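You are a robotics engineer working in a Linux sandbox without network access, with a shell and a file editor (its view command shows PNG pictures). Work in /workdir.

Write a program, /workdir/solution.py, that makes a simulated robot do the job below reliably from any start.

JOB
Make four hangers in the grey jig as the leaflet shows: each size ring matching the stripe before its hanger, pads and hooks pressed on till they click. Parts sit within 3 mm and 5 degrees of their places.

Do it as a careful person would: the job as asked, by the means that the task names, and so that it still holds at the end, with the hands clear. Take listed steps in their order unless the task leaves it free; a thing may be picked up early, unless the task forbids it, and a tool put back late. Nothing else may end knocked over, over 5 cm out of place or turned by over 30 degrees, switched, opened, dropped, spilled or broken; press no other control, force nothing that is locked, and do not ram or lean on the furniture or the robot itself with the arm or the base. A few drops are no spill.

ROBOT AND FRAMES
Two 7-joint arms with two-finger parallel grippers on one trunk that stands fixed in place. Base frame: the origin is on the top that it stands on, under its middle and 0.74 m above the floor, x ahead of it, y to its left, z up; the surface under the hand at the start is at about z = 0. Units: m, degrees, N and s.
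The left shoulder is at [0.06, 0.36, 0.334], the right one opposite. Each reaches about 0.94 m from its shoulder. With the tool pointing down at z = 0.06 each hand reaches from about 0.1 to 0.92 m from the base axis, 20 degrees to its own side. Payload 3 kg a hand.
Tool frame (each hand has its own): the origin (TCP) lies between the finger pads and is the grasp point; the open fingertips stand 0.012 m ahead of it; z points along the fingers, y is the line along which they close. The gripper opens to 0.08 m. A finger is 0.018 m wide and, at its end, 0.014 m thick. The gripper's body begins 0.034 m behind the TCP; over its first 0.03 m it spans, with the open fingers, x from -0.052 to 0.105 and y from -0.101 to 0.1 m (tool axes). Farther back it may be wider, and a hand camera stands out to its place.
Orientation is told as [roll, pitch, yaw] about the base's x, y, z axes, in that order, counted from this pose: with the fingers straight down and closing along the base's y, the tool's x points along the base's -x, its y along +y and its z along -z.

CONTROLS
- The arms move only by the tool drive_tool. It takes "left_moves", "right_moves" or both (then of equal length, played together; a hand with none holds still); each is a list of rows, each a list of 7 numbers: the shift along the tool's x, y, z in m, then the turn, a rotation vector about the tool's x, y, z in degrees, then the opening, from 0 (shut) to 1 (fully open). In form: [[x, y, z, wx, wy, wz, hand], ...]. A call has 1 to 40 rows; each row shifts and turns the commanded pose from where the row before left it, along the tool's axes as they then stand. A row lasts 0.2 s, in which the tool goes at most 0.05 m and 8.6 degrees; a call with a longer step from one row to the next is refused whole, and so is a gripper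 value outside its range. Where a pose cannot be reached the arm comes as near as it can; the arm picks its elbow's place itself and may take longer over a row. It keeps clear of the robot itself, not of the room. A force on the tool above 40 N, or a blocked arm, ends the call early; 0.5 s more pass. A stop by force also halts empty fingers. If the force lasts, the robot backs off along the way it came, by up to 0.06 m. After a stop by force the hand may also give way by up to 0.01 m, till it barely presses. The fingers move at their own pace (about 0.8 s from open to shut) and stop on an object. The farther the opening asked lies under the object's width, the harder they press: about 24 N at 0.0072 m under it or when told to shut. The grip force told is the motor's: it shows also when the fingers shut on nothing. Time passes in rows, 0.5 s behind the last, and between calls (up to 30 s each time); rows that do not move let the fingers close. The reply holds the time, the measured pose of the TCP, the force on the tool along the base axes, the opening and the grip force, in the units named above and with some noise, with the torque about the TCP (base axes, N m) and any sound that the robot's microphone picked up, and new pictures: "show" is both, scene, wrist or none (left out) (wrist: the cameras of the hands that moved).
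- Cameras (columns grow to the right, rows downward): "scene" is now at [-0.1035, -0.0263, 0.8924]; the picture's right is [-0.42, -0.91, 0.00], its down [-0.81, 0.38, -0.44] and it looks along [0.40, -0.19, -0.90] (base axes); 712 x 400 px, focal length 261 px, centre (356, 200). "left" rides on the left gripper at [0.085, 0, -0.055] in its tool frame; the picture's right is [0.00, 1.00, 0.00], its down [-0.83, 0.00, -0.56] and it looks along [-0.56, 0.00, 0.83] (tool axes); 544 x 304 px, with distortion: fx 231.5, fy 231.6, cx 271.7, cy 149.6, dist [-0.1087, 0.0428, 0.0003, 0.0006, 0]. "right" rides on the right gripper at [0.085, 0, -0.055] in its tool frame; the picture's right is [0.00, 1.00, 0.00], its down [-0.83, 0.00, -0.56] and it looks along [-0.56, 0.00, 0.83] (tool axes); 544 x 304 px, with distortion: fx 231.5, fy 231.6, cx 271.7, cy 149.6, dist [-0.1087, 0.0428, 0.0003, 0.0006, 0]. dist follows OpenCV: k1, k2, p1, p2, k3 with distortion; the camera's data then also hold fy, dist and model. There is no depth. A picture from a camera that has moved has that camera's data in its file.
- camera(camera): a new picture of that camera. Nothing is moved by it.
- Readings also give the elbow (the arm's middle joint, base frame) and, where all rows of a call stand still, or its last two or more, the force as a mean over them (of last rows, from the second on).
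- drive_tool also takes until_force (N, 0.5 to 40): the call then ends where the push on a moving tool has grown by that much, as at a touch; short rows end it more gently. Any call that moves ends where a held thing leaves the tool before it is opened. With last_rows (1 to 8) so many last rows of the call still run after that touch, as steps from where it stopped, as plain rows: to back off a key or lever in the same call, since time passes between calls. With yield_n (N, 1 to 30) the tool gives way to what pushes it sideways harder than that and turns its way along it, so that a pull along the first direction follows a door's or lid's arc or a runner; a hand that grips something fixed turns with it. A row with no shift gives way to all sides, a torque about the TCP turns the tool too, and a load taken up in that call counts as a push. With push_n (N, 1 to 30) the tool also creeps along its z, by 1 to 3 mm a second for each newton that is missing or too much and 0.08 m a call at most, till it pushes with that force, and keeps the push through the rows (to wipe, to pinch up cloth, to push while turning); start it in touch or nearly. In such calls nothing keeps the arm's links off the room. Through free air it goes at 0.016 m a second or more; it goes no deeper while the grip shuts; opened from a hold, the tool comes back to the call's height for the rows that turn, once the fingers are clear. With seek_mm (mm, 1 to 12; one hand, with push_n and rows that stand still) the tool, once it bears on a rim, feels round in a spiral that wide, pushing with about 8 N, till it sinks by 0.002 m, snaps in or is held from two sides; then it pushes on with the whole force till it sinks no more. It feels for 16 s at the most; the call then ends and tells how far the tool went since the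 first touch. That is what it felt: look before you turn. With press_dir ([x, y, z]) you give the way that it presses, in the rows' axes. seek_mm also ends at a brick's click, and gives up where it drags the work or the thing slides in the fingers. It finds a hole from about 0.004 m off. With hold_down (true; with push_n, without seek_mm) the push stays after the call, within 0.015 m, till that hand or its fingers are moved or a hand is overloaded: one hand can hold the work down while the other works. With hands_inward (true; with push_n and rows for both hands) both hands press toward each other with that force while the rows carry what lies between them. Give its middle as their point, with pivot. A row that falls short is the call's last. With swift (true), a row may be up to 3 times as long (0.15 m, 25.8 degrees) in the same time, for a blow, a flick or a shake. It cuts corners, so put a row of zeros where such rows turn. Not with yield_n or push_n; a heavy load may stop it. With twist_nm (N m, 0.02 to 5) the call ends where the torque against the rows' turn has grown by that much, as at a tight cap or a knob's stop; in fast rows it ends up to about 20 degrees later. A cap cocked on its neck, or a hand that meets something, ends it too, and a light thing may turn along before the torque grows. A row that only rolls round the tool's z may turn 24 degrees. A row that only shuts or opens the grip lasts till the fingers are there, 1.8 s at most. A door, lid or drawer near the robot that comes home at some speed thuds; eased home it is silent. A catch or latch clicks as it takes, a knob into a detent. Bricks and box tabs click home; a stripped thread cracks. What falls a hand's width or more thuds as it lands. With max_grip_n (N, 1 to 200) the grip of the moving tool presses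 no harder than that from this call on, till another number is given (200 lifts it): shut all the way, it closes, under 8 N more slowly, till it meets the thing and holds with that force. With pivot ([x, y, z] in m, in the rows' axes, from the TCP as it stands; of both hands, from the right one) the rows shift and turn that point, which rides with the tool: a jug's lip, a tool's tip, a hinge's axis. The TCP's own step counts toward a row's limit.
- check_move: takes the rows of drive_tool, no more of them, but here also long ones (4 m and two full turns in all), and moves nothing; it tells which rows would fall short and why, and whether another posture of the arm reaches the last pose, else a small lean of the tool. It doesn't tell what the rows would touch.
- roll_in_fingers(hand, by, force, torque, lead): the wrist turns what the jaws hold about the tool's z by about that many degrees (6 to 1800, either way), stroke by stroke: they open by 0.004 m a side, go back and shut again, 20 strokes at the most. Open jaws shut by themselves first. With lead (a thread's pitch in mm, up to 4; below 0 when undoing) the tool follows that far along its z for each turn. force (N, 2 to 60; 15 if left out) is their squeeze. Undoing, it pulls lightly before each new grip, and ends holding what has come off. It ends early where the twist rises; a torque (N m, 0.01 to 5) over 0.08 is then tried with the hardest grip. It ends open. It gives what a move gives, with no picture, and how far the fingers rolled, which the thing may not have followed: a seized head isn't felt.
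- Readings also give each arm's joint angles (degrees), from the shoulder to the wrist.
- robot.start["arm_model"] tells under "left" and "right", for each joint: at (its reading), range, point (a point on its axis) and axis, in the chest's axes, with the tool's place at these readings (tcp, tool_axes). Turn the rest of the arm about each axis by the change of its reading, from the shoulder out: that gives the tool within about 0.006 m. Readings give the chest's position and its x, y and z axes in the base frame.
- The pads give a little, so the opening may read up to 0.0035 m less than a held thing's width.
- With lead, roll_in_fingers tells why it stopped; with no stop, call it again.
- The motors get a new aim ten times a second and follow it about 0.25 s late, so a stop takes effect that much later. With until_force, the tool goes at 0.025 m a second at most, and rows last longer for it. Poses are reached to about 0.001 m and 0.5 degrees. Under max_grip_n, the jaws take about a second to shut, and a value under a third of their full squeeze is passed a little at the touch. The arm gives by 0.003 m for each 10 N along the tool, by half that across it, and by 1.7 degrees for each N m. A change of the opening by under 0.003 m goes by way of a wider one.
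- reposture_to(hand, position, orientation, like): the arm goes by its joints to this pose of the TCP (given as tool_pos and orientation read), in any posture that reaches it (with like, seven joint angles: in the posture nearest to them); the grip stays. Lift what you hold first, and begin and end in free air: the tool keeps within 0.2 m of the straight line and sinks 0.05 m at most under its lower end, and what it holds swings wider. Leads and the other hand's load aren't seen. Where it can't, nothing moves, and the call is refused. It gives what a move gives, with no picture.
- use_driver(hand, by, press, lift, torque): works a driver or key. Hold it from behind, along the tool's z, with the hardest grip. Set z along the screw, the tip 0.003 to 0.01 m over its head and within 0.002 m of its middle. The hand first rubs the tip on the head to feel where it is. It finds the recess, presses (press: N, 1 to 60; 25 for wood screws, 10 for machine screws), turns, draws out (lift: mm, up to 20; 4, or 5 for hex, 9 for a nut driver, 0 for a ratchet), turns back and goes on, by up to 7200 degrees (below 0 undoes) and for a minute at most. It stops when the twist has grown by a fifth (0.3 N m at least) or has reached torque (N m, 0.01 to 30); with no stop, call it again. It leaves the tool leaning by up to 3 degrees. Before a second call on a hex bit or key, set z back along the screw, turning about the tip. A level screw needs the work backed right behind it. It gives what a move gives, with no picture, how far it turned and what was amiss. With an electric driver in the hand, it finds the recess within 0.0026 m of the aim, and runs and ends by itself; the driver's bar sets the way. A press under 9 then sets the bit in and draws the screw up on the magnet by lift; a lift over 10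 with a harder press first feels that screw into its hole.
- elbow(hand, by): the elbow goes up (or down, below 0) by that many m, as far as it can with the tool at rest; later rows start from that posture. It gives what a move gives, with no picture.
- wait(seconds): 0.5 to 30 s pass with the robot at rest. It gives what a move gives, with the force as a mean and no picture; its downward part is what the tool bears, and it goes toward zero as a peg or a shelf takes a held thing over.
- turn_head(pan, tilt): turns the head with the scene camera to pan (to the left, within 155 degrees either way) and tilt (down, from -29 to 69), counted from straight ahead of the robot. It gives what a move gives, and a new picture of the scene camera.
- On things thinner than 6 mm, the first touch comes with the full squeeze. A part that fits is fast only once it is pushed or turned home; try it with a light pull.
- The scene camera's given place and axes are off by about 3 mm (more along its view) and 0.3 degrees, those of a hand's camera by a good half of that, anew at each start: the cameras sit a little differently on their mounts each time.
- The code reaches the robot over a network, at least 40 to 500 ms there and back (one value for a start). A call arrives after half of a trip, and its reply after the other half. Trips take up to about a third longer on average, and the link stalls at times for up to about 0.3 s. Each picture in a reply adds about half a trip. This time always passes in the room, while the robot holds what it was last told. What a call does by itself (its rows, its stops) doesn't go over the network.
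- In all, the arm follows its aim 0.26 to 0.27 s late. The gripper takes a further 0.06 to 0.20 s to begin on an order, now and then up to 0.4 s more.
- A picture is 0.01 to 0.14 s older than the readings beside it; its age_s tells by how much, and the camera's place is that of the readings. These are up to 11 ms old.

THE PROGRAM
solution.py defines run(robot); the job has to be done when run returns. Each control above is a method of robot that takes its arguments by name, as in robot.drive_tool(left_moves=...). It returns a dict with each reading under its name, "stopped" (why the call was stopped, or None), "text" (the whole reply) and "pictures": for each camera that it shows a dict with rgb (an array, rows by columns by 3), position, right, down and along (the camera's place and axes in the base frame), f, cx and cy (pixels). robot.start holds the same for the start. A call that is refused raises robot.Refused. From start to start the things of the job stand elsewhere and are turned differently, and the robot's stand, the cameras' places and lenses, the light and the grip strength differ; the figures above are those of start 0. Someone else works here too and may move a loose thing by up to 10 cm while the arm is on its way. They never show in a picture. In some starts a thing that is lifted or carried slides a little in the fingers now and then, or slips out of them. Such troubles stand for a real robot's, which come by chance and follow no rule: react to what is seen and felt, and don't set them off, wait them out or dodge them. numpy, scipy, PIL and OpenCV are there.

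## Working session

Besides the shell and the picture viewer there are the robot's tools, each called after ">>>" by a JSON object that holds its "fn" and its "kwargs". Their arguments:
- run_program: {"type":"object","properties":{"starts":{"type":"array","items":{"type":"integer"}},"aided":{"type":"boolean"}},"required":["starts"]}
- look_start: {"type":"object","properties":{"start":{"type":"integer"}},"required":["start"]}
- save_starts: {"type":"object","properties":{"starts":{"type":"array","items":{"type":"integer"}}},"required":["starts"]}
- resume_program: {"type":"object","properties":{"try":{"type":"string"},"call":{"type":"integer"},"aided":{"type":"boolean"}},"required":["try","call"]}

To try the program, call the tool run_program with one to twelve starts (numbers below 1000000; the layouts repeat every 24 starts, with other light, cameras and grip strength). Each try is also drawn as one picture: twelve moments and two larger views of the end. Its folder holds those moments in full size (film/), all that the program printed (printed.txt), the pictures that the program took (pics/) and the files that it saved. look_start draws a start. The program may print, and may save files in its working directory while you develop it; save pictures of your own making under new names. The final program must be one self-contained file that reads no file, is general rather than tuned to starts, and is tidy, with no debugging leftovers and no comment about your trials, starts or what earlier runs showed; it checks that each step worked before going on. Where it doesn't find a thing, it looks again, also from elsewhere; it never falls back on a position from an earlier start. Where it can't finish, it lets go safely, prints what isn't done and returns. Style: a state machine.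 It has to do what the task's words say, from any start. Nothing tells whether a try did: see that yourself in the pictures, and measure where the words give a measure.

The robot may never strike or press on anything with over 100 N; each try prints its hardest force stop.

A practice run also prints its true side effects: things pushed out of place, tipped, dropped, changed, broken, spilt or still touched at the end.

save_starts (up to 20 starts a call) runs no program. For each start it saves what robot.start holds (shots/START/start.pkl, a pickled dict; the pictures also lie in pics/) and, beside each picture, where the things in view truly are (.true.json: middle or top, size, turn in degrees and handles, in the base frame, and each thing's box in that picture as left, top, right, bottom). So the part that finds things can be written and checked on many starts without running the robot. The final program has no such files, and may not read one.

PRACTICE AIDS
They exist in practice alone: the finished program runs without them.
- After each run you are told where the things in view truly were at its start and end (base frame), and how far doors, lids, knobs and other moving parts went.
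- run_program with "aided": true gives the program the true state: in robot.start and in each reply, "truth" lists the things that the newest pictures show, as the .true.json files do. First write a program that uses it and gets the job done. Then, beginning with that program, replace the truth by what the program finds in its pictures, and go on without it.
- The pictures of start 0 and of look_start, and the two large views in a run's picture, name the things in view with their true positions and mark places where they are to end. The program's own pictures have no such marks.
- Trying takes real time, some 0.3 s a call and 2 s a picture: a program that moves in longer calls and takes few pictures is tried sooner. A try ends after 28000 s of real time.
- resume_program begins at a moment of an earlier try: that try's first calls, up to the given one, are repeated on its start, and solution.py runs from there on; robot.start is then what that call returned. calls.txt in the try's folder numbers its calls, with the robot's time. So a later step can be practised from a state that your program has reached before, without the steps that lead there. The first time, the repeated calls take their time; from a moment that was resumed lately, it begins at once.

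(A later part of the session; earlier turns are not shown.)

>>> {"fn": "run_program", "kwargs": {"starts": [0,2,5,6,7,20,21,4], "aided": true}}

```text
start 0: the program ran to its end; ended at 481 s after 226 calls; force stops 0; side effects: none; picture: runs/026_start0/film.png
truly, at the start (base frame, m): white hanger body middle [0.302, 0.145, 0.051], turned -90.0 degrees; yellow size ring middle [0.199, 0.141, 0.006], turned -90.0 degrees; white hanger body middle [0.346, 0.145, 0.051], turned -90.0 degrees; red size ring middle [0.167, 0.002, 0.006], turned 124.0 degrees; white hanger body middle [0.39, 0.145, 0.051], turned -90.0 degrees; green size ring middle [0.211, 0.271, 0.01], turned 31.0 degrees; white hanger body middle [0.434, 0.145, 0.051], turned -90.0 degrees; blue size ring middle [0.25, 0.04, 0.014], turned 93.0 degrees; grey shoulder pad middle [0.178, -0.25, 0.009], turned -15.0 degrees; black swivel hook middle [0.312, -0.342, 0.043], turned 19.0 degrees; grey shoulder pad middle [0.284, -0.695, 0.009], turned 0.0 degrees; grey shoulder pad middle [0.164, -0.144, 0.009], turned -17.0 degrees; black swivel hook middle [0.39, -0.68, 0.035], turned -46.0 degrees; grey shoulder pad middle [0.356, -0.498, 0.017], turned 60.0 degrees; grey shoulder pad middle [0.182, -0.312, 0.009], turned 52.0 degrees; grey shoulder pad middle [0.312, -0.413, 0.017], turned -44.0 degrees
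truly, at the end (base frame, m): white hanger body middle [0.372, 0.205, 0.055], turned -131.0 degrees; yellow size ring middle [0.199, 0.141, 0.006], turned -90.0 degrees; white hanger body middle [0.099, -0.131, 0.043], turned -135.0 degrees; red size ring middle [0.167, 0.002, 0.006], turned 124.0 degrees; white hanger body middle [0.39, 0.145, 0.051], turned -90.0 degrees; green size ring middle [0.211, 0.272, 0.01], turned 30.0 degrees; white hanger body middle [0.114, 0.137, 0.043], turned -45.0 degrees; blue size ring middle [0.25, 0.04, 0.014], turned 93.0 degrees; grey shoulder pad middle [0.178, -0.25, 0.009], turned -15.0 degrees; grey shoulder pad middle [0.164, -0.444, 0.009], turned -43.0 degrees; black swivel hook middle [0.312, -0.342, 0.043], turned 19.0 degrees; grey shoulder pad middle [0.284, -0.695, 0.009], turned 0.0 degrees; grey shoulder pad middle [0.164, -0.144, 0.009], turned -17.0 degrees; black swivel hook middle [0.39, -0.68, 0.035], turned -46.0 degrees; grey shoulder pad middle [0.356, -0.498, 0.017], turned 60.0 degrees; grey shoulder pad middle [0.182, -0.312, 0.009], turned 52.0 degrees
[60] carry: left arm cannot reach down [60] carry: left arm has no free path [60] carry: left arm has no free path [87] carry: left arm cannot reach down [88] carry: left arm cannot reach down [90] carry: left arm cannot reach down [93] carry: left arm cannot reach down [114] carry: left arm cannot reach down [135] carry: left arm cannot reach down [163] carry: right arm cannot reach down [166] carry: right arm cannot reach down [169] carry: right arm cannot reach down [173] carry: right arm cannot reach down [178] carry: right arm cannot reach down [183] carry: right arm cannot reach down [192] carry: right arm cannot reach down [198] carry: right arm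 cannot reach down [205] carry: right arm cannot reach down [213] carry: right arm cannot reach down [221] carry: right arm cannot reach down [221] carry: right arm has no free path Not done: body1, body2, body3, body4, pad1, pad1, pad2, pad2, pad3, pad3, pad4, pad4, ring1, ring2, ring3, ring4, hook1, hook2, hook3, hook4
calls 226 real 691 cpu 95

start 2: the program ran to its end; ended at 734 s after 395 calls; force stops 0; side effects: none; picture: runs/026_start2/film.png
truly, at the start (base frame, m): white hanger body middle [0.302, 0.145, 0.051], turned -90.0 degrees; yellow size ring middle [0.292, 0.305, 0.006], turned 55.0 degrees; white hanger body middle [0.346, 0.145, 0.051], turned -90.0 degrees; red size ring middle [0.481, 0.183, 0.006], turned -140.0 degrees; white hanger body middle [0.39, 0.145, 0.051], turned -90.0 degrees; green size ring middle [0.163, 0.054, 0.006], turned 26.0 degrees; white hanger body middle [0.434, 0.145, 0.051], turned -90.0 degrees; blue size ring middle [0.241, 0.227, 0.014], turned -81.0 degrees; black swivel hook middle [0.381, -0.331, 0.043], turned -147.0 degrees; grey shoulder pad middle [0.137, -0.198, 0.009], turned -41.0 degrees; grey shoulder pad middle [0.37, -0.43, 0.017], turned 130.0 degrees; grey shoulder pad middle [0.47, -0.568, 0.009], turned 94.0 degrees; grey shoulder pad middle [0.444, -0.416, 0.016], turned 50.0 degrees; black swivel hook middle [0.274, -0.672, 0.035], turned 31.0 degrees; grey shoulder pad middle [0.382, -0.66, 0.009], turned -169.0 degrees; grey shoulder pad middle [0.282, -0.489, 0.017], turned -118.0 degrees
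truly, at the end (base frame, m): white hanger body middle [0.42, -0.16, 0.055], turned -90.0 degrees; white hanger body middle [0.37, 0.089, 0.077], turned -1.0 degrees; red size ring middle [0.481, 0.183, 0.006], turned -140.0 degrees; white hanger body middle [0.363, 0.245, 0.023], turned -55.0 degrees; green size ring middle [0.165, 0.053, 0.006], turned 26.0 degrees; white hanger body middle [0.089, 0.088, 0.011], turned -4.0 degrees; blue size ring middle [0.241, 0.225, 0.014], turned -81.0 degrees; grey shoulder pad middle [0.138, -0.553, 0.009], turned -108.0 degrees; grey shoulder pad middle [0.216, -0.379, 0.016], turned 170.0 degrees; black swivel hook middle [0.381, -0.331, 0.043], turned -147.0 degrees; grey shoulder pad middle [0.137, -0.198, 0.009], turned -41.0 degrees; grey shoulder pad middle [0.37, -0.43, 0.017], turned 130.0 degrees; black swivel hook middle [0.191, -0.374, 0.019], turned 90.0 degrees; grey shoulder pad middle [0.47, -0.568, 0.009], turned 94.0 degrees; grey shoulder pad middle [0.444, -0.416, 0.016], turned 50.0 degrees; black swivel hook middle [0.274, -0.672, 0.035], turned 31.0 degrees
[60] carry: left arm cannot reach down [62] carry: left arm cannot reach down [81] inspect: no body is to be seen where it was [98] [98] carry: body slid in fingers [103] carry: left arm cannot reach down [107] carry: left arm cannot reach down [133] carry: left arm cannot reach down [135] carry: left arm cannot reach down [152] inspect: no body is to be seen where it was [158] stage body t106 [166] pick: fingers did not close on body as planned [173] stage body t105 [182] pick: fingers did not close on body as planned [194] inspect: no body is to be seen where it was [282] carry: right arm cannot reach down [300] plan: there is no way to take body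 [307] plan: there is no way to take body [318] inspect: no body is to be seen where it was [364] stage body t83 [378] carry: right arm cannot reach down [381] carry: right arm cannot reach down [384] carry: right arm cannot reach down [387] carry: right arm cannot reach down [390] carry: right arm cannot reach down Not done: body2, body3, body4, pad1, pad1, pad2, pad2, pad3, pad3, pad4, pad4, ring1, ring2, ring3, ring4, hook1, hook2, hook3, hook4
calls 395 real 993 cpu 219

start 5: the program ran to its end; ended at 560 s after 280 calls; force stops 0; side effects: none; picture: runs/026_start5/film.png
truly, at the start (base frame, m): white hanger body middle [0.302, 0.345, 0.051], turned -90.0 degrees; yellow size ring middle [0.487, 0.355, 0.01], turned -90.0 degrees; white hanger body middle [0.346, 0.345, 0.051], turned -90.0 degrees; white hanger body middle [0.39, 0.345, 0.051], turned -90.0 degrees; white hanger body middle [0.434, 0.345, 0.051], turned -90.0 degrees; blue size ring middle [0.243, 0.243, 0.014], turned 93.0 degrees; grey shoulder pad middle [0.359, -0.193, 0.017], turned 66.0 degrees; grey shoulder pad middle [0.281, -0.475, 0.009], turned 37.0 degrees; black swivel hook middle [0.083, -0.04, 0.035], turned 130.0 degrees; grey shoulder pad middle [0.25, -0.338, 0.017], turned -3.0 degrees; grey shoulder pad middle [0.15, -0.164, 0.009], turned 52.0 degrees; black swivel hook middle [0.467, -0.233, 0.035], turned -28.0 degrees; grey shoulder pad middle [0.35, -0.323, 0.017], turned -10.0 degrees; black swivel hook middle [0.425, -0.476, 0.035], turned -53.0 degrees; grey shoulder pad middle [0.338, -0.384, 0.017], turned -110.0 degrees; grey shoulder pad middle [0.202, -0.259, 0.012], turned 66.0 degrees
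truly, at the end (base frame, m): white hanger body middle [0.272, 0.252, 0.025], turned -171.0 degrees; yellow size ring middle [0.487, 0.355, 0.01], turned -90.0 degrees; white hanger body middle [0.281, -0.302, 0.051], turned -90.0 degrees; red size ring middle [0.176, 0.392, 0.006], turned -160.0 degrees; white hanger body middle [0.419, 0.038, 0.061], turned -90.0 degrees; white hanger body middle [0.161, 0.147, 0.043], turned -90.0 degrees; blue size ring middle [0.243, 0.24, 0.014], turned 94.0 degrees; grey shoulder pad middle [0.359, -0.193, 0.017], turned 66.0 degrees; grey shoulder pad middle [0.281, -0.475, 0.009], turned 37.0 degrees; black swivel hook middle [0.083, -0.04, 0.035], turned 130.0 degrees; grey shoulder pad middle [0.25, -0.338, 0.017], turned -3.0 degrees; grey shoulder pad middle [0.15, -0.164, 0.009], turned 52.0 degrees; black swivel hook middle [0.467, -0.233, 0.035], turned -28.0 degrees; grey shoulder pad middle [0.185, -0.441, 0.009], turned 158.0 degrees; grey shoulder pad middle [0.35, -0.323, 0.017], turned -10.0 degrees; black swivel hook middle [0.425, -0.476, 0.035], turned -53.0 degrees
[59] carry: right arm cannot reach down [60] carry: right arm cannot reach down [82] carry: left arm cannot reach down [83] carry: left arm cannot reach down [101] inspect: no body is to be seen where it was [116] carry: left arm cannot reach down [132] inspect: no body is to be seen where it was [138] stage body t90 [155] carry: left arm cannot reach down [166] carry: left arm cannot reach down [171] carry: left arm cannot reach down [176] carry: left arm cannot reach down [181] carry: left arm cannot reach down [186] carry: left arm cannot reach down [191] carry: left arm cannot reach down [196] carry: left arm cannot reach down [267] carry: right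 arm cannot reach down [269] carry: right arm cannot reach down [270] carry: right arm cannot reach down [271] carry: right arm cannot reach down [273] carry: right arm cannot reach down [275] carry: right arm cannot reach down Not done: body2, body3, body4, pad1, pad1, pad2, pad2, pad3, pad3, pad4, pad4, ring1, ring2, ring3, ring4, hook1, hook2, hook3, hook4
calls 280 real 704 cpu 79

start 6: the program ran to its end; ended at 375 s after 165 calls; force stops 0; side effects: none; picture: runs/026_start6/film.png
truly, at the start (base frame, m): white hanger body middle [0.302, 0.245, 0.051], turned -90.0 degrees; yellow size ring middle [0.231, 0.403, 0.006], turned -44.0 degrees; white hanger body middle [0.346, 0.245, 0.051], turned -90.0 degrees; red size ring middle [0.213, 0.121, 0.011], turned -85.0 degrees; white hanger body middle [0.39, 0.245, 0.051], turned -90.0 degrees; green size ring middle [0.163, 0.395, 0.006], turned 68.0 degrees; white hanger body middle [0.434, 0.245, 0.051], turned -90.0 degrees; blue size ring middle [0.168, 0.045, 0.006], turned -14.0 degrees; grey shoulder pad middle [0.348, -0.369, 0.017], turned 61.0 degrees; grey shoulder pad middle [0.465, -0.54, 0.009], turned -20.0 degrees; grey shoulder pad middle [0.168, -0.34, 0.009], turned 83.0 degrees; grey shoulder pad middle [0.213, -0.25, 0.012], turned 102.0 degrees; black swivel hook middle [0.174, -0.162, 0.035], turned -72.0 degrees; grey shoulder pad middle [0.444, -0.254, 0.016], turned -8.0 degrees; grey shoulder pad middle [0.362, -0.299, 0.017], turned 92.0 degrees; grey shoulder pad middle [0.42, -0.355, 0.017], turned -3.0 degrees
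truly, at the end (base frame, m): white hanger body middle [0.302, 0.245, 0.051], turned -90.0 degrees; white hanger body middle [0.339, 0.439, 0.006], turned 1.0 degrees; red size ring middle [0.213, 0.121, 0.011], turned -85.0 degrees; white hanger body middle [0.129, 0.142, 0.043], turned -45.0 degrees; green size ring middle [0.163, 0.395, 0.006], turned 68.0 degrees; white hanger body middle [0.137, -0.007, 0.043], turned -50.0 degrees; blue size ring middle [0.168, 0.045, 0.006], turned -14.0 degrees; grey shoulder pad middle [0.348, -0.369, 0.017], turned 61.0 degrees; grey shoulder pad middle [0.465, -0.54, 0.009], turned -20.0 degrees; black swivel hook middle [0.193, -0.402, 0.035], turned -120.0 degrees; grey shoulder pad middle [0.168, -0.34, 0.009], turned 83.0 degrees; grey shoulder pad middle [0.213, -0.25, 0.012], turned 102.0 degrees; black swivel hook middle [0.174, -0.162, 0.035], turned -72.0 degrees; grey shoulder pad middle [0.444, -0.254, 0.016], turned -8.0 degrees; grey shoulder pad middle [0.362, -0.299, 0.017], turned 92.0 degrees; black swivel hook middle [0.218, -0.555, 0.035], turned -49.0 degrees
[57] carry: left arm cannot reach down [58] carry: left arm cannot reach down [79] carry: left arm cannot reach down [80] carry: left arm cannot reach down [104] carry: right arm cannot reach down [122] inspect: no body is to be seen where it was [128] stage body t88 [145] carry: right arm cannot reach down [146] carry: right arm has no free path [147] carry: right arm has no free path [148] carry: right arm has no free path [149] carry: right arm has no free path [150] carry: right arm has no free path [151] carry: right arm has no free path [152] carry: right arm has no free path [153] carry: right arm has no free path [154] carry: right arm has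 no free path [155] carry: right arm has no free path [156] carry: right arm has no free path [157] carry: right arm has no free path [158] carry: right arm has no free path [159] carry: right arm has no free path [160] carry: right arm has no free path Not done: body1, body2, body3, body4, pad1, pad1, pad2, pad2, pad3, pad3, pad4, pad4, ring1, ring2, ring3, ring4, hook1, hook2, hook3, hook4
calls 165 real 506 cpu 71

start 7: the program ran to its end; ended at 1184 s after 549 calls; force stops 0; side effects: coat body0 on the floor; picture: runs/026_start7/film.png
truly, at the start (base frame, m): white hanger body middle [0.295, 0.449, 0.051], turned -92.0 degrees; white hanger body middle [0.339, 0.448, 0.051], turned -92.0 degrees; white hanger body middle [0.383, 0.446, 0.051], turned -92.0 degrees; white hanger body middle [0.427, 0.445, 0.051], turned -92.0 degrees; blue size ring middle [0.219, 0.341, 0.014], turned 116.0 degrees; grey shoulder pad middle [0.148, -0.145, 0.009], turned 114.0 degrees; grey shoulder pad middle [0.071, -0.166, 0.009], turned -147.0 degrees; black swivel hook middle [0.111, 0.157, 0.035], turned -76.0 degrees; grey shoulder pad middle [0.47, -0.288, 0.009], turned 64.0 degrees; grey shoulder pad middle [0.422, -0.19, 0.017], turned -55.0 degrees; black swivel hook middle [0.376, -0.356, 0.035], turned -30.0 degrees; grey shoulder pad middle [0.326, -0.191, 0.017], turned -98.0 degrees; grey shoulder pad middle [0.428, -0.055, 0.017], turned -15.0 degrees; black swivel hook middle [0.361, -0.268, 0.043], turned 99.0 degrees; grey shoulder pad middle [0.259, -0.139, 0.017], turned -55.0 degrees; grey shoulder pad middle [0.372, -0.145, 0.017], turned -94.0 degrees
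truly, at the end (base frame, m): yellow size ring middle [0.121, 0.565, 0.006], turned 4.0 degrees; white hanger body middle [0.419, 0.141, 0.055], turned -90.0 degrees; red size ring middle [0.218, 0.596, 0.011], turned -72.0 degrees; white hanger body middle [0.403, -0.148, 0.056], turned 114.0 degrees; green size ring middle [0.166, 0.401, 0.006], turned -129.0 degrees; white hanger body middle [0.411, -0.117, 0.029], turned -173.0 degrees; blue size ring middle [0.219, 0.341, 0.014], turned 116.0 degrees; grey shoulder pad middle [0.148, -0.145, 0.009], turned 114.0 degrees; grey shoulder pad middle [0.071, -0.166, 0.009], turned -147.0 degrees; black swivel hook middle [0.111, 0.157, 0.035], turned -76.0 degrees; grey shoulder pad middle [0.47, -0.288, 0.009], turned 64.0 degrees; grey shoulder pad middle [0.422, -0.19, 0.017], turned -55.0 degrees; black swivel hook middle [0.376, -0.356, 0.035], turned -30.0 degrees; grey shoulder pad middle [0.326, -0.191, 0.017], turned -98.0 degrees; grey shoulder pad middle [0.43, -0.052, 0.017], turned -22.0 degrees; black swivel hook middle [0.361, -0.268, 0.043], turned 99.0 degrees
[56] carry: left arm cannot reach down [73] inspect: no body is to be seen where it was [128] carry: left arm cannot reach down [175] carry: left arm cannot reach down [176] carry: left arm cannot reach down [177] carry: left arm cannot reach down [233] stage body t86 [238] pick: body is not where it was [246] stage body t90 [254] pick: fingers did not close on body as planned [265] inspect: no body is to be seen where it was [272] stage body t89 [299] stage body t96 [354] release: body of hanger 2 is not in its place [362] inspect: no body is to be seen where it was [418] carry: right arm cannot reach down [436] inspect: no body is to be seen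 where it was [491] carry: right arm cannot reach down [509] inspect: no body is to be seen where it was Not done: body2, body3, body4, pad1, pad1, pad2, pad2, pad3, pad3, pad4, pad4, ring1, ring2, ring3, ring4, hook1, hook2, hook3, hook4
calls 549 real 1462 cpu 480

start 20: the program ran to its end; ended at 842 s after 379 calls; force stops 0; side effects: none; picture: runs/026_start20/film.png
truly, at the start (base frame, m): white hanger body middle [0.302, 0.445, 0.051], turned -90.0 degrees; yellow size ring middle [0.483, 0.439, 0.006], turned -103.0 degrees; white hanger body middle [0.346, 0.445, 0.051], turned -90.0 degrees; red size ring middle [0.173, 0.317, 0.006], turned 171.0 degrees; white hanger body middle [0.39, 0.445, 0.051], turned -90.0 degrees; green size ring middle [0.119, 0.081, 0.006], turned 122.0 degrees; white hanger body middle [0.434, 0.445, 0.051], turned -90.0 degrees; grey shoulder pad middle [0.268, -0.145, 0.017], turned 60.0 degrees; grey shoulder pad middle [0.313, -0.291, 0.017], turned 152.0 degrees; black swivel hook middle [0.467, 0.13, 0.035], turned 89.0 degrees; grey shoulder pad middle [0.17, -0.212, 0.009], turned -147.0 degrees; grey shoulder pad middle [0.479, -0.278, 0.009], turned 91.0 degrees; black swivel hook middle [0.472, -0.162, 0.035], turned 59.0 degrees; grey shoulder pad middle [0.186, -0.074, 0.009], turned 9.0 degrees; grey shoulder pad middle [0.311, -0.033, 0.017], turned 4.0 degrees; black swivel hook middle [0.162, -0.151, 0.035], turned 156.0 degrees
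truly, at the end (base frame, m): white hanger body middle [0.363, 0.14, 0.055], turned -90.0 degrees; yellow size ring middle [0.483, 0.439, 0.006], turned -103.0 degrees; white hanger body middle [0.434, -0.098, 0.048], turned -173.0 degrees; red size ring middle [0.173, 0.317, 0.006], turned 171.0 degrees; white hanger body middle [0.221, 0.338, 0.048], turned 44.0 degrees; green size ring middle [0.119, 0.081, 0.006], turned 122.0 degrees; white hanger body middle [0.379, -0.047, 0.022], turned -177.0 degrees; blue size ring middle [0.304, 0.62, 0.006], turned -52.0 degrees; grey shoulder pad middle [0.268, -0.145, 0.017], turned 60.0 degrees; grey shoulder pad middle [0.313, -0.291, 0.017], turned 152.0 degrees; black swivel hook middle [0.467, 0.13, 0.035], turned 89.0 degrees; grey shoulder pad middle [0.17, -0.212, 0.009], turned -147.0 degrees; grey shoulder pad middle [0.479, -0.278, 0.009], turned 91.0 degrees; black swivel hook middle [0.472, -0.162, 0.035], turned 59.0 degrees; grey shoulder pad middle [0.186, -0.074, 0.009], turned 9.0 degrees; grey shoulder pad middle [0.311, -0.032, 0.017], turned 9.0 degrees
[57] carry: left arm cannot reach down [75] inspect: no body is to be seen where it was [133] carry: left arm cannot reach down [136] carry: left arm cannot reach down [138] carry: left arm cannot reach down [141] carry: left arm cannot reach down [144] carry: left arm cannot reach down [161] inspect: no body is to be seen where it was [177] carry: left arm cannot reach down [182] carry: left arm cannot reach down [214] carry: left arm cannot reach down [239] carry: left arm cannot reach down [241] carry: left arm cannot reach down [242] carry: left arm cannot reach down [243] carry: left arm cannot reach down [244] carry: left arm cannot reach down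 [269] inspect: no body is to be seen where it was [309] inspect: no body is to be seen where it was [354] stage body t112 [362] pick: fingers did not close on body as planned [369] stage body t113 [377] pick: fingers did not close on body as planned Not done: body1, body3, body4, pad1, pad1, pad2, pad2, pad3, pad3, pad4, pad4, ring1, ring2, ring3, ring4, hook1, hook2, hook3, hook4
calls 379 real 1112 cpu 264

start 21: the program ran to its end; ended at 556 s after 271 calls; force stops 0; side effects: none; picture: runs/026_start21/film.png
truly, at the start (base frame, m): white hanger body middle [0.302, 0.445, 0.051], turned -90.0 degrees; white hanger body middle [0.346, 0.445, 0.051], turned -90.0 degrees; white hanger body middle [0.39, 0.445, 0.051], turned -90.0 degrees; green size ring middle [0.476, 0.516, 0.011], turned 84.0 degrees; white hanger body middle [0.434, 0.445, 0.051], turned -90.0 degrees; grey shoulder pad middle [0.231, -0.247, 0.017], turned -137.0 degrees; grey shoulder pad middle [0.397, -0.094, 0.017], turned -93.0 degrees; black swivel hook middle [0.476, -0.316, 0.035], turned 27.0 degrees; grey shoulder pad middle [0.191, -0.34, 0.009], turned -131.0 degrees; grey shoulder pad middle [0.409, -0.152, 0.017], turned -149.0 degrees; black swivel hook middle [0.161, -0.133, 0.035], turned -65.0 degrees; grey shoulder pad middle [0.355, -0.338, 0.009], turned -167.0 degrees; grey shoulder pad middle [0.457, -0.045, 0.012], turned 134.0 degrees; black swivel hook middle [0.267, -0.362, 0.035], turned -96.0 degrees; grey shoulder pad middle [0.268, -0.13, 0.017], turned -158.0 degrees; grey shoulder pad middle [0.348, -0.13, 0.017], turned 75.0 degrees
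truly, at the end (base frame, m): white hanger body middle [0.394, -0.198, 0.034], turned -176.0 degrees; white hanger body middle [0.419, 0.14, 0.055], turned -90.0 degrees; white hanger body middle [0.16, 0.129, 0.043], turned -90.0 degrees; white hanger body middle [0.266, -0.26, 0.03], turned -12.0 degrees; grey shoulder pad middle [0.231, -0.247, 0.017], turned -138.0 degrees; grey shoulder pad middle [0.397, -0.094, 0.017], turned -93.0 degrees; black swivel hook middle [0.476, -0.316, 0.035], turned 27.0 degrees; grey shoulder pad middle [0.191, -0.34, 0.009], turned -131.0 degrees; grey shoulder pad middle [0.409, -0.152, 0.017], turned -149.0 degrees; black swivel hook middle [0.161, -0.133, 0.035], turned -65.0 degrees; grey shoulder pad middle [0.355, -0.338, 0.009], turned -167.0 degrees; grey shoulder pad middle [0.457, -0.045, 0.012], turned 134.0 degrees; black swivel hook middle [0.267, -0.362, 0.035], turned -96.0 degrees; grey shoulder pad middle [0.268, -0.13, 0.017], turned -158.0 degrees; grey shoulder pad middle [0.348, -0.13, 0.017], turned 75.0 degrees; black swivel hook middle [0.06, -0.246, 0.006], turned 99.0 degrees
[57] carry: left arm cannot reach down [59] carry: left arm cannot reach down [76] inspect: no body is to be seen where it was [93] carry: left arm cannot reach down [95] carry: left arm cannot reach down [112] inspect: no body is to be seen where it was [167] carry: left arm cannot reach down [168] carry: left arm cannot reach down [184] inspect: no body is to be seen where it was [198] carry: left arm cannot reach down [200] carry: left arm cannot reach down [249] carry: left arm cannot reach down [251] carry: left arm cannot reach down [253] carry: left arm cannot reach down [255] carry: left arm cannot reach down [257] carry: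 left arm cannot reach down [259] carry: left arm cannot reach down [261] carry: left arm cannot reach down [263] carry: left arm cannot reach down [265] carry: left arm cannot reach down [267] carry: left arm cannot reach down Not done: body2, body3, body4, pad1, pad1, pad2, pad2, pad3, pad3, pad4, pad4, ring1, ring2, ring3, ring4, hook1, hook2, hook3, hook4
calls 271 real 790 cpu 153

start 4: the program ran to its end; ended at 450 s after 225 calls; force stops 0; side effects: coat body2 is still touched; picture: runs/026_start4/film.png
truly, at the start (base frame, m): white hanger body middle [0.302, 0.145, 0.051], turned -90.0 degrees; yellow size ring middle [0.174, -0.003, 0.006], turned 31.0 degrees; white hanger body middle [0.346, 0.145, 0.051], turned -90.0 degrees; red size ring middle [0.094, 0.115, 0.006], turned -38.0 degrees; white hanger body middle [0.39, 0.145, 0.051], turned -90.0 degrees; green size ring middle [0.21, 0.19, 0.01], turned -16.0 degrees; white hanger body middle [0.434, 0.145, 0.051], turned -90.0 degrees; blue size ring middle [0.135, 0.164, 0.006], turned -26.0 degrees; grey shoulder pad middle [0.182, -0.238, 0.009], turned -46.0 degrees; grey shoulder pad middle [0.448, -0.57, 0.012], turned -103.0 degrees; black swivel hook middle [0.356, -0.449, 0.043], turned 114.0 degrees; grey shoulder pad middle [0.371, -0.604, 0.017], turned 135.0 degrees; grey shoulder pad middle [0.29, -0.51, 0.017], turned -123.0 degrees; grey shoulder pad middle [0.42, -0.443, 0.017], turned -16.0 degrees; grey shoulder pad middle [0.327, -0.677, 0.009], turned 13.0 degrees; black swivel hook middle [0.438, -0.335, 0.043], turned -108.0 degrees
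truly, at the end (base frame, m): white hanger body middle [0.302, 0.145, 0.051], turned -90.0 degrees; yellow size ring middle [0.174, -0.003, 0.006], turned 31.0 degrees; white hanger body middle [0.323, 0.227, 0.044], turned -45.0 degrees; red size ring middle [0.094, 0.115, 0.006], turned -38.0 degrees; white hanger body middle [0.114, 0.031, 0.091], turned 0.0 degrees; green size ring middle [0.21, 0.19, 0.01], turned -16.0 degrees; white hanger body middle [0.161, 0.174, 0.01], turned -53.0 degrees; blue size ring middle [0.135, 0.164, 0.006], turned -26.0 degrees; grey shoulder pad middle [0.182, -0.238, 0.009], turned -46.0 degrees; grey shoulder pad middle [0.448, -0.57, 0.012], turned -103.0 degrees; black swivel hook middle [0.356, -0.449, 0.043], turned 114.0 degrees; grey shoulder pad middle [0.198, -0.438, 0.011], turned -55.0 degrees; grey shoulder pad middle [0.371, -0.604, 0.017], turned 135.0 degrees; black swivel hook middle [0.178, -0.495, 0.035], turned 149.0 degrees; grey shoulder pad middle [0.29, -0.51, 0.017], turned -123.0 degrees; grey shoulder pad middle [0.156, -0.432, 0.009], turned 96.0 degrees
[59] carry: left arm cannot reach down [63] carry: left arm cannot reach down [86] carry: left arm cannot reach down [88] carry: left arm cannot reach down [112] carry: left arm cannot reach down [114] carry: left arm cannot reach down [135] stage body t65 [147] carry: left arm cannot reach down [166] inspect: no body is to be seen where it was [172] stage body t66 [184] carry: left arm cannot reach down [188] carry: left arm cannot reach down [191] carry: left arm cannot reach down [194] carry: left arm cannot reach down [198] carry: left arm cannot reach down [202] carry: left arm cannot reach down [205] carry: left arm cannot reach down [208] carry: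 left arm cannot reach down [211] carry: left arm cannot reach down [214] carry: left arm cannot reach down [217] carry: left arm cannot reach down [220] carry: left arm cannot reach down Not done: body1, body2, body3, body4, pad1, pad1, pad2, pad2, pad3, pad3, pad4, pad4, ring1, ring2, ring3, ring4, hook1, hook2, hook3, hook4
calls 225 real 621 cpu 81
```

```bash
cd /workdir && ls && wc -l src/*.py && cat src/z_job.py
```

```text
build.sh
dev
mk.sh
mont.py
pics
runs
shots
solution.py
src
src_022
start0
t2.py
tools_truth.py
v
    18 src/a_head.py
   204 src/b_geom.py
   105 src/c_shapes.py
   119 src/d_kin.py
    98 src/e_view.py
    96 src/f_world.py
    99 src/g_fit.py
   102 src/h_station.py
   280 src/i_parts.py
   296 src/m_arm.py
   269 src/n_plan.py
   347 src/z_job.py
  2033 total
# ------------------------------------------------------------------------------------------------------- the job

@dataclass
class Fitting:
    """How a kind of part goes into its seat: how deep, the force of a touch, and the pushes to try till it clicks."""
    depth: float
    touch: float
    presses: tuple = ()


FITTINGS = {"body": Fitting(0.011, 5), "pad": Fitting(0.015, 4, (15, 19, 24, 29)),
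            "ring": Fitting(0.024, 3), "hook": Fitting(0.012, 3, (15, 19, 24))}
SURVEY_PLACES = ((-0.13, 0.1), (0.09, 0.1), (0.09, 0.3), (0.09, 0.5), (-0.13, 0.5), (-0.13, 0.3))
MOST_SETBACKS, MOST_SEARCHES = 60, 3


def leaflet_seats(jig, colours):
    """All seats in the leaflet's order: bodies, pads, rings, hooks. Hanger 1 is the farthest."""
    hangers = list(enumerate(zip(JIG_SLOTS[::-1], colours[::-1]), 1))
    return [Seat(f"{kind} of hanger {number}", (kind, colour if kind == "ring" else ""), jig @ slot @ place)
            for kind, places in (("body", [pose()]), ("pad", PAD_SEATS), ("ring", [RING_SEAT]), ("hook", [HOOK_SEAT]))
            for number, (slot, colour) in hangers for place in places]


class Job:
    """The state machine. Each state is a method that returns the next state; a Trouble leads to the state recover."""

    def __init__(self, robot):
        self.robot = robot
        models = {side: Kinematics(side, robot.start) for side in ("left", "right")}
        self.world = World([model.shoulder for model in models.values()])
        self.arms = [Arm(robot, side, model, self.world) for side, model in models.items()]
        self.arms[0].other, self.arms[1].other = self.arms[::-1]
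        self.seats, self.setbacks, self.tried_grasps, self.searches = [], [], [], 0
        self.part = self.arm = self.grasp = self.picking = self.placing = None

    def run(self, state):
        while state:
            try:
                state = state()
            except Trouble as trouble:
                print(f"Setback in {state.__name__}: {trouble}")
                self.setbacks.append(self.part.middle if self.part else np.zeros(3))
                state = self.recover if len(self.setbacks) < MOST_SETBACKS else self.finish

    # What the states share.

    @property
    def due_seats(self):
        """The open seats of the leaflet's first unfinished step."""
        empty = [seat for seat in self.seats if not seat.part]
        return [seat for seat in empty if seat.name[0] == empty[0].name[0]]

    def setbacks_at(self, part):
        return sum(norm(place - part.middle) < 0.02 for place in self.setbacks)

    def arms_for(self, place):
        return sorted(self.arms, key=lambda arm: abs(norm((place - arm.kinematics.shoulder)[:2]) - 0.4))

    def jig_views(self, arm, height):
        """An arm's pictures of the jig from three sides."""
        arm.other.park()
        target, side = to_world(self.world.jig.frame, height * Z), np.sign(arm.kinematics.shoulder[1])
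        return [view for yaw in (-90, -170, -10)
                for view in arm.view(target, (0.23, 0.3), yaws=side * yaw + np.array([0, -20, 20]), pitches=(15, 25, 34))]

    def table_views(self):
        """Each arm's pictures of the jig and of its own half of the table; from other sides with each search."""
        views, jig = [], self.world.jig.frame
        for arm, side in zip(self.arms, (1, -1)):
            views += self.jig_views(arm, STRIPE_Z)
            yaws = side * (np.array([0, -30, 30]) + (0, -70, 70)[self.searches % 3])
            for x, y in SURVEY_PLACES:
                tries = (arm.view(to_world(jig, (x + ahead, side * y, 0)), (0.3,), yaws=yaws, pitches=(34, 45)[:1 + (x < 0)])
                         for ahead in (0, 0.04, 0.08))
                views += next(filter(None, tries), [])
        return views

    def close_view(self, part, views):
        """One more picture of a part, from another side than the given ones."""
        for arm in self.arms_for(part.middle):
            arm.other.park()
            found = arm.view(part.middle, (0.19, 0.23, 0.27), unlike=views, hidden_by=self.world.screens(part.middle, part))
            if found:
                return found
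        return []

    def goals(self, make_goals, places):
        """The goals of the chosen part for any grasp. They cost more for a grasp like one that has failed."""
        def goals_for(grasp):
            failures = sum(norm(bad.point - grasp.point) < 0.01 and np.trace(bad.tool[:3, :3].T @ grasp.tool[:3, :3]) > 2.9
                           for bad in self.tried_grasps)
            return [(cost + 2 * failures, tool, seat) for cost, tool, seat in make_goals(self.part, grasp, places)]
        return goals_for

    def check_hold(self):
        """Makes sure that the part is still in the fingers, and takes note if it has swung or slid far there."""
        arm, part = self.arm, self.part
        part.frame = arm.tool @ arm.hold
        if arm.width < 0.002:
            raise Trouble(f"the {part.kind} slipped out of the fingers")
        slid = arm.grip_has_changed
        if slid or arm.width < 0.009:
            slides = np.arange(0, part.shape.radius / 3, 0.003) if slid else [0]
            arm.take(part, inverse(arm.tool) @ seen_in_hand(part, arm.tool, arm.look(), slides).frame)
        if slid:
            raise Trouble(f"the {part.kind} slid in the fingers")

    def check_seat(self, seat, views):
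        """Makes sure that a part sits in its seat, with a closer look where the views leave doubt."""
        if presence(seat.part, views, self.world) < 0.45:
            views = self.close_view(seat.part, [])
            views += self.close_view(seat.part, views)
            if views and max(presence(seat.part, [view], self.world) for view in views) < 0.33:
                self.part, seat.part, self.part.fitted = seat.part, None, False
                raise Trouble(f"the {seat.label} is not in its place")

    def go_in(self, way):
        """From free air to just above a contact."""
        arm, frames = self.arm, way.frames[1::-1]
        path = arm.kinematics.follow(arm.joints, frames)
        if path is None or arm.gaps(path, LINK_BALLS).min() < 0 or not arm.can_glide(frames):
            raise arm.bar(way.posture, "cannot reach down")
        arm.way_back = way.frames[1:]
        arm.ease_to(way.frames[1])

    @property
    def goal(self):
        """The frame that the part is to have at the end of its transfer."""
        return self.placing.frames[0] @ self.grasp.hold

    # The states.

    def find_station(self):
        pictures = itertools.chain([self.robot.start["pictures"]["scene"]],
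                                   (self.robot.turn_head(pan=pan, tilt=62)["pictures"]["scene"] for pan in (0, 40, -40)),
                                   (self.robot.camera(camera=arm.side)["pictures"][arm.side] for arm in self.arms))
        found = next(filter(None, (find_jig([View(picture, Lens())]) for picture in pictures)), None)
        if not found:
            return self.finish
        self.world.set_jig(found[0])
        self.world.room.append(Thing("wall", CLUTTER, found[0]))
        return self.survey

    def survey(self):
        """Measures the jig, the cameras and the boards, and finds the parts."""
        self.arms[0].park()
        views = self.table_views()
        found = find_jig([view for view in views if norm(view.eye - self.world.jig.middle) < 0.25])
        jig = calibrate(found[0], views) if found else None
        if jig is None:
            self.searches += 1
            raise Trouble("the jig's stripes are not clear in the pictures")
        for arm in self.arms:
            balance_colours(jig, [view for view in views if view.lens is arm.lens])
        self.world.set_jig(jig)
        self.world.boards = find_boards(jig, views)
        self.seats = leaflet_seats(jig, found[1])
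        update_parts(self.world, views)
        return self.choose

    def search(self):
        """Looks over the whole table again for parts that are missing."""
        self.searches += 1
        update_parts(self.world, self.table_views())
        return self.choose

    def choose(self):
        """Takes a part for the step that is due.

        Bodies that lean go first, as they may weigh on others; so do hooks that lie, while there is most room in the jig.
        """
        if not self.due_seats:
            return self.final_check
        names = {seat.name for seat in self.due_seats}
        parts = [part for part in self.world.parts if part.name in names and not part.fitted and self.setbacks_at(part) < 8]
        astray = self.part and self.world.missing(self.part.name) and not self.part.fitted
        if not parts or astray and not self.searches:
            return self.search if self.searches < MOST_SEARCHES else self.finish
        self.part = min(parts, key=lambda part: self.setbacks_at(part) - part.certainty
                        - (part.kind in ("body", "hook")) * min(part.tilt, 40) / 30)
        return self.inspect

    def inspect(self):
        """Looks closely at the chosen part from two sides, or from more till its pose is clear."""
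        sought, views = self.part, []
        for _ in range(4):
            views += self.close_view(sought, views)
            if len(views) > 1:
                update_parts(self.world, views[-3:], sought.middle)
                near = [part for part in self.world.parts
                        if part.name == sought.name and not part.fitted and norm(part.middle - sought.middle) < 0.025]
                sought = min(near, key=lambda part: norm(part.middle - sought.middle), default=sought)
                if near and sought.certainty > (PERHAPS if sought.kind == "body" else SURE) and (sought.tilt < 5 or len(views) > 2):
                    break
        if len(views) < 2 or sought not in self.world.parts:
            raise Trouble(f"no {sought.kind} is to be seen where it was")
        self.part = sought
        return self.plan

    def plan(self):
        """Straight into a seat if that can be done. Else the part, or what is in its way, first goes to a free spot."""
        arms, world, part = self.arms_for(self.part.middle), self.world, self.part
        to_seat = self.goals(seat_goals, [seat for seat in self.due_seats if seat.name == part.name])
        plan = plan_transfer(arms, world, part, to_seat)
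        hindrances = [] if plan else in_the_way(arms, world, part, to_seat)[1]
        if not plan and not hindrances:
            to_spot = self.goals(spot_goals, world.free_spots(part))
            plan = plan_transfer(arms, world, part, to_spot)
            hindrances = [] if plan else in_the_way(arms, world, part, to_spot)[0]
        if plan:
            self.arm, self.grasp, self.picking, self.placing = plan
            return self.pick
        if hindrances and self.setbacks_at(hindrances[0]) < 4:
            self.setbacks.append(part.middle)
            self.part = hindrances[0]
            return self.inspect
        raise Trouble(f"there is no way to take the {part.kind}")

    def pick(self):
        """Grips the part, after a last look at it. A rough grasp is a light one, so that the part does not shoot out."""
        arm, part, grasp = self.arm, self.part, self.grasp
        arm.other.park()
        arm.travel(self.picking.posture)
        arm.set_fingers(self.picking.opening)
        self.go_in(self.picking)
        if presence(part, [arm.look()], self.world) < 0.28 - 0.15 * self.setbacks_at(part):
            raise Trouble(f"the {part.kind} is not where it was")
        self.tried_grasps.append(grasp)
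        arm.ease_to(grasp.tool)
        arm.set_fingers(0, 6 if grasp.rough else 200)
        if arm.width < 0.002 or not grasp.rough and abs(arm.width + 0.0008 - grasp.width) > 0.002:
            arm.set_fingers(self.picking.opening)
            raise Trouble(f"the fingers did not close on the {part.kind} as planned")
        error = inverse(arm.tool) @ grasp.tool
        arm.take(part, pose(error[:3, 3] * (X + Z), spin(spin_of(error) * Y)) @ grasp.hold)
        return self.lift

    def lift(self):
        """Lifts the part gently, so that nothing comes along with it. One that is jammed aslant is first set straight."""
        arm, part, above = self.arm, self.part, self.picking.frames[1]
        if not arm.feel([above], 3) and not arm.feel([above], 1.5) or arm.load() > 2.5:
            straight = pose(part.frame[:3, 3], settled(part, self.world).frame[:3, :3]) if part.tilt < 25 else part.frame
            low = straight @ inverse(arm.hold)
            arm.feel([self.grasp.tool, low], 12)
            arm.way_back = [pose(frame[:3, 3] + (low - self.grasp.tool)[:3, 3], low[:3, :3]) for frame in arm.way_back]
            arm.feel([shifted(low, 0.025 * Z)], 8)
            if arm.load() > 2.5:
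                arm.feel([low], 12)
                arm.let_go(self.picking.opening)
                raise Trouble(f"the {part.kind} is stuck")
        arm.withdraw()
        return self.carry

    def carry(self):
        self.arm.travel(self.placing.posture)
        self.check_hold()
        self.go_in(self.placing)
        self.check_hold()
        return self.insert if self.placing.seat else self.set_down

    def insert(self):
        """Lowers the part till it touches, feels for the way in if it bears on a rim, and pushes it home."""
        arm, fitting, up = self.arm, FITTINGS[self.part.kind], self.goal[:3, 2]
        clicks = arm.clicks
        for aside in (0, 0.003, -0.003):
            home = self.goal @ inverse(arm.hold)
            start = shifted(home, (fitting.depth + 0.008) * up + aside * np.cross(home[:3, 1], up))
            down = (-up @ home[:3, :3]).tolist()
            arm.feel([start], 6)
            arm.feel([start, shifted(start, -(fitting.depth + 0.01) * up)], fitting.touch, 0.002)
            if (arm.tool - home)[:3, 3] @ up > 0.0025:
                arm.stay(3, seek_mm=5 if aside else 4, push_n=10, press_dir=down)
            is_in = (arm.tool - home)[:3, 3] @ up < 0.55 * fitting.depth
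            for force in fitting.presses:
                if is_in and arm.clicks == clicks:
                    arm.stay(8, push_n=force, press_dir=down)
            if arm.clicks > clicks if fitting.presses else is_in:
                self.placing.seat.part, self.part.fitted, self.searches = self.part, True, 0
                return self.release
            arm.glide([shifted(start, 0.006 * up)], 0.005)
            self.check_hold()
        raise Trouble(f"the {self.placing.seat.label} did not go home")

    def set_down(self):
        down = self.goal @ inverse(self.arm.hold)
        self.arm.feel([shifted(down, 0.008 * Z)], 3)
        self.arm.feel([shifted(down, -0.004 * Z)], 2, 0.0008)
        self.setbacks.append(self.grasp.point)
        return self.release

    def release(self):
        arm, part = self.arm, self.part
        part.frame = self.goal if part.fitted else settled(replace(part, frame=arm.tool @ arm.hold), self.world).frame
        arm.let_go(self.placing.opening)
        arm.withdraw()
        if part.fitted:
            self.check_seat(self.placing.seat, [arm.look()])
        return self.choose

    def recover(self):
        """Brings the hand back to free air. What it still holds is set down, to be taken anew."""
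        arm, part = self.arm, self.part
        if arm and arm.held and arm.width < 0.002:
            part.frame = arm.tool @ arm.hold
            at_goal = norm((part.frame - self.goal)[:2, 3]) < 0.005
            part.frame = self.goal if at_goal else settled(part, self.world).frame
            arm.held = None
        for hand in self.arms:
            hand.withdraw()
        if arm and arm.held:
            self.check_hold()
            if part.bottom < CARRY_HEIGHT - 0.01:
                arm.glide([shifted(arm.tool, (CARRY_HEIGHT - part.bottom) * Z)])
            self.grasp = replace(self.grasp, tool=arm.tool, frame=arm.tool @ arm.hold)
            goals = spot_goals(part, self.grasp, self.world.free_spots(part))
            self.placing = plan_placing(arm, self.world, part, self.grasp, goals, arm.joints) or self.picking
            return self.carry
        if part in self.world.parts and not part.fitted and self.setbacks_at(part) < 2:
            return self.inspect
        return self.choose if self.seats else self.survey

    def final_check(self):
        """Looks at the finished hangers from three sides."""
        views = self.jig_views(self.arms_for(self.world.jig.middle)[0], 0.08)
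        for seat in self.seats:
            screens = self.world.screens(seat.part.middle, seat.part)
            self.check_seat(seat, best_views(seat.part.top, views, screens))
        return self.finish

    def finish(self):
        """Sets down what is still held, clears the hands and tells what is not done."""
        for arm in self.arms:
            with suppress(Trouble):
                if arm.held:
                    arm.way_back = arm.way_back or [arm.tool]
                    arm.feel([shifted(arm.tool, -replace(arm.held, frame=arm.tool @ arm.hold).bottom * Z)], 2, 0.003)
                    arm.let_go(arm.width + 0.01)
                arm.withdraw()
                arm.park()
        undone = [seat.label for seat in self.seats if not seat.part] if self.seats else ["the jig was not found"]
        print("Not done: " + ", ".join(undone) if undone else "All four hangers are made.")


def run(robot):
    job = Job(robot)
    job.run(job.find_station)
```

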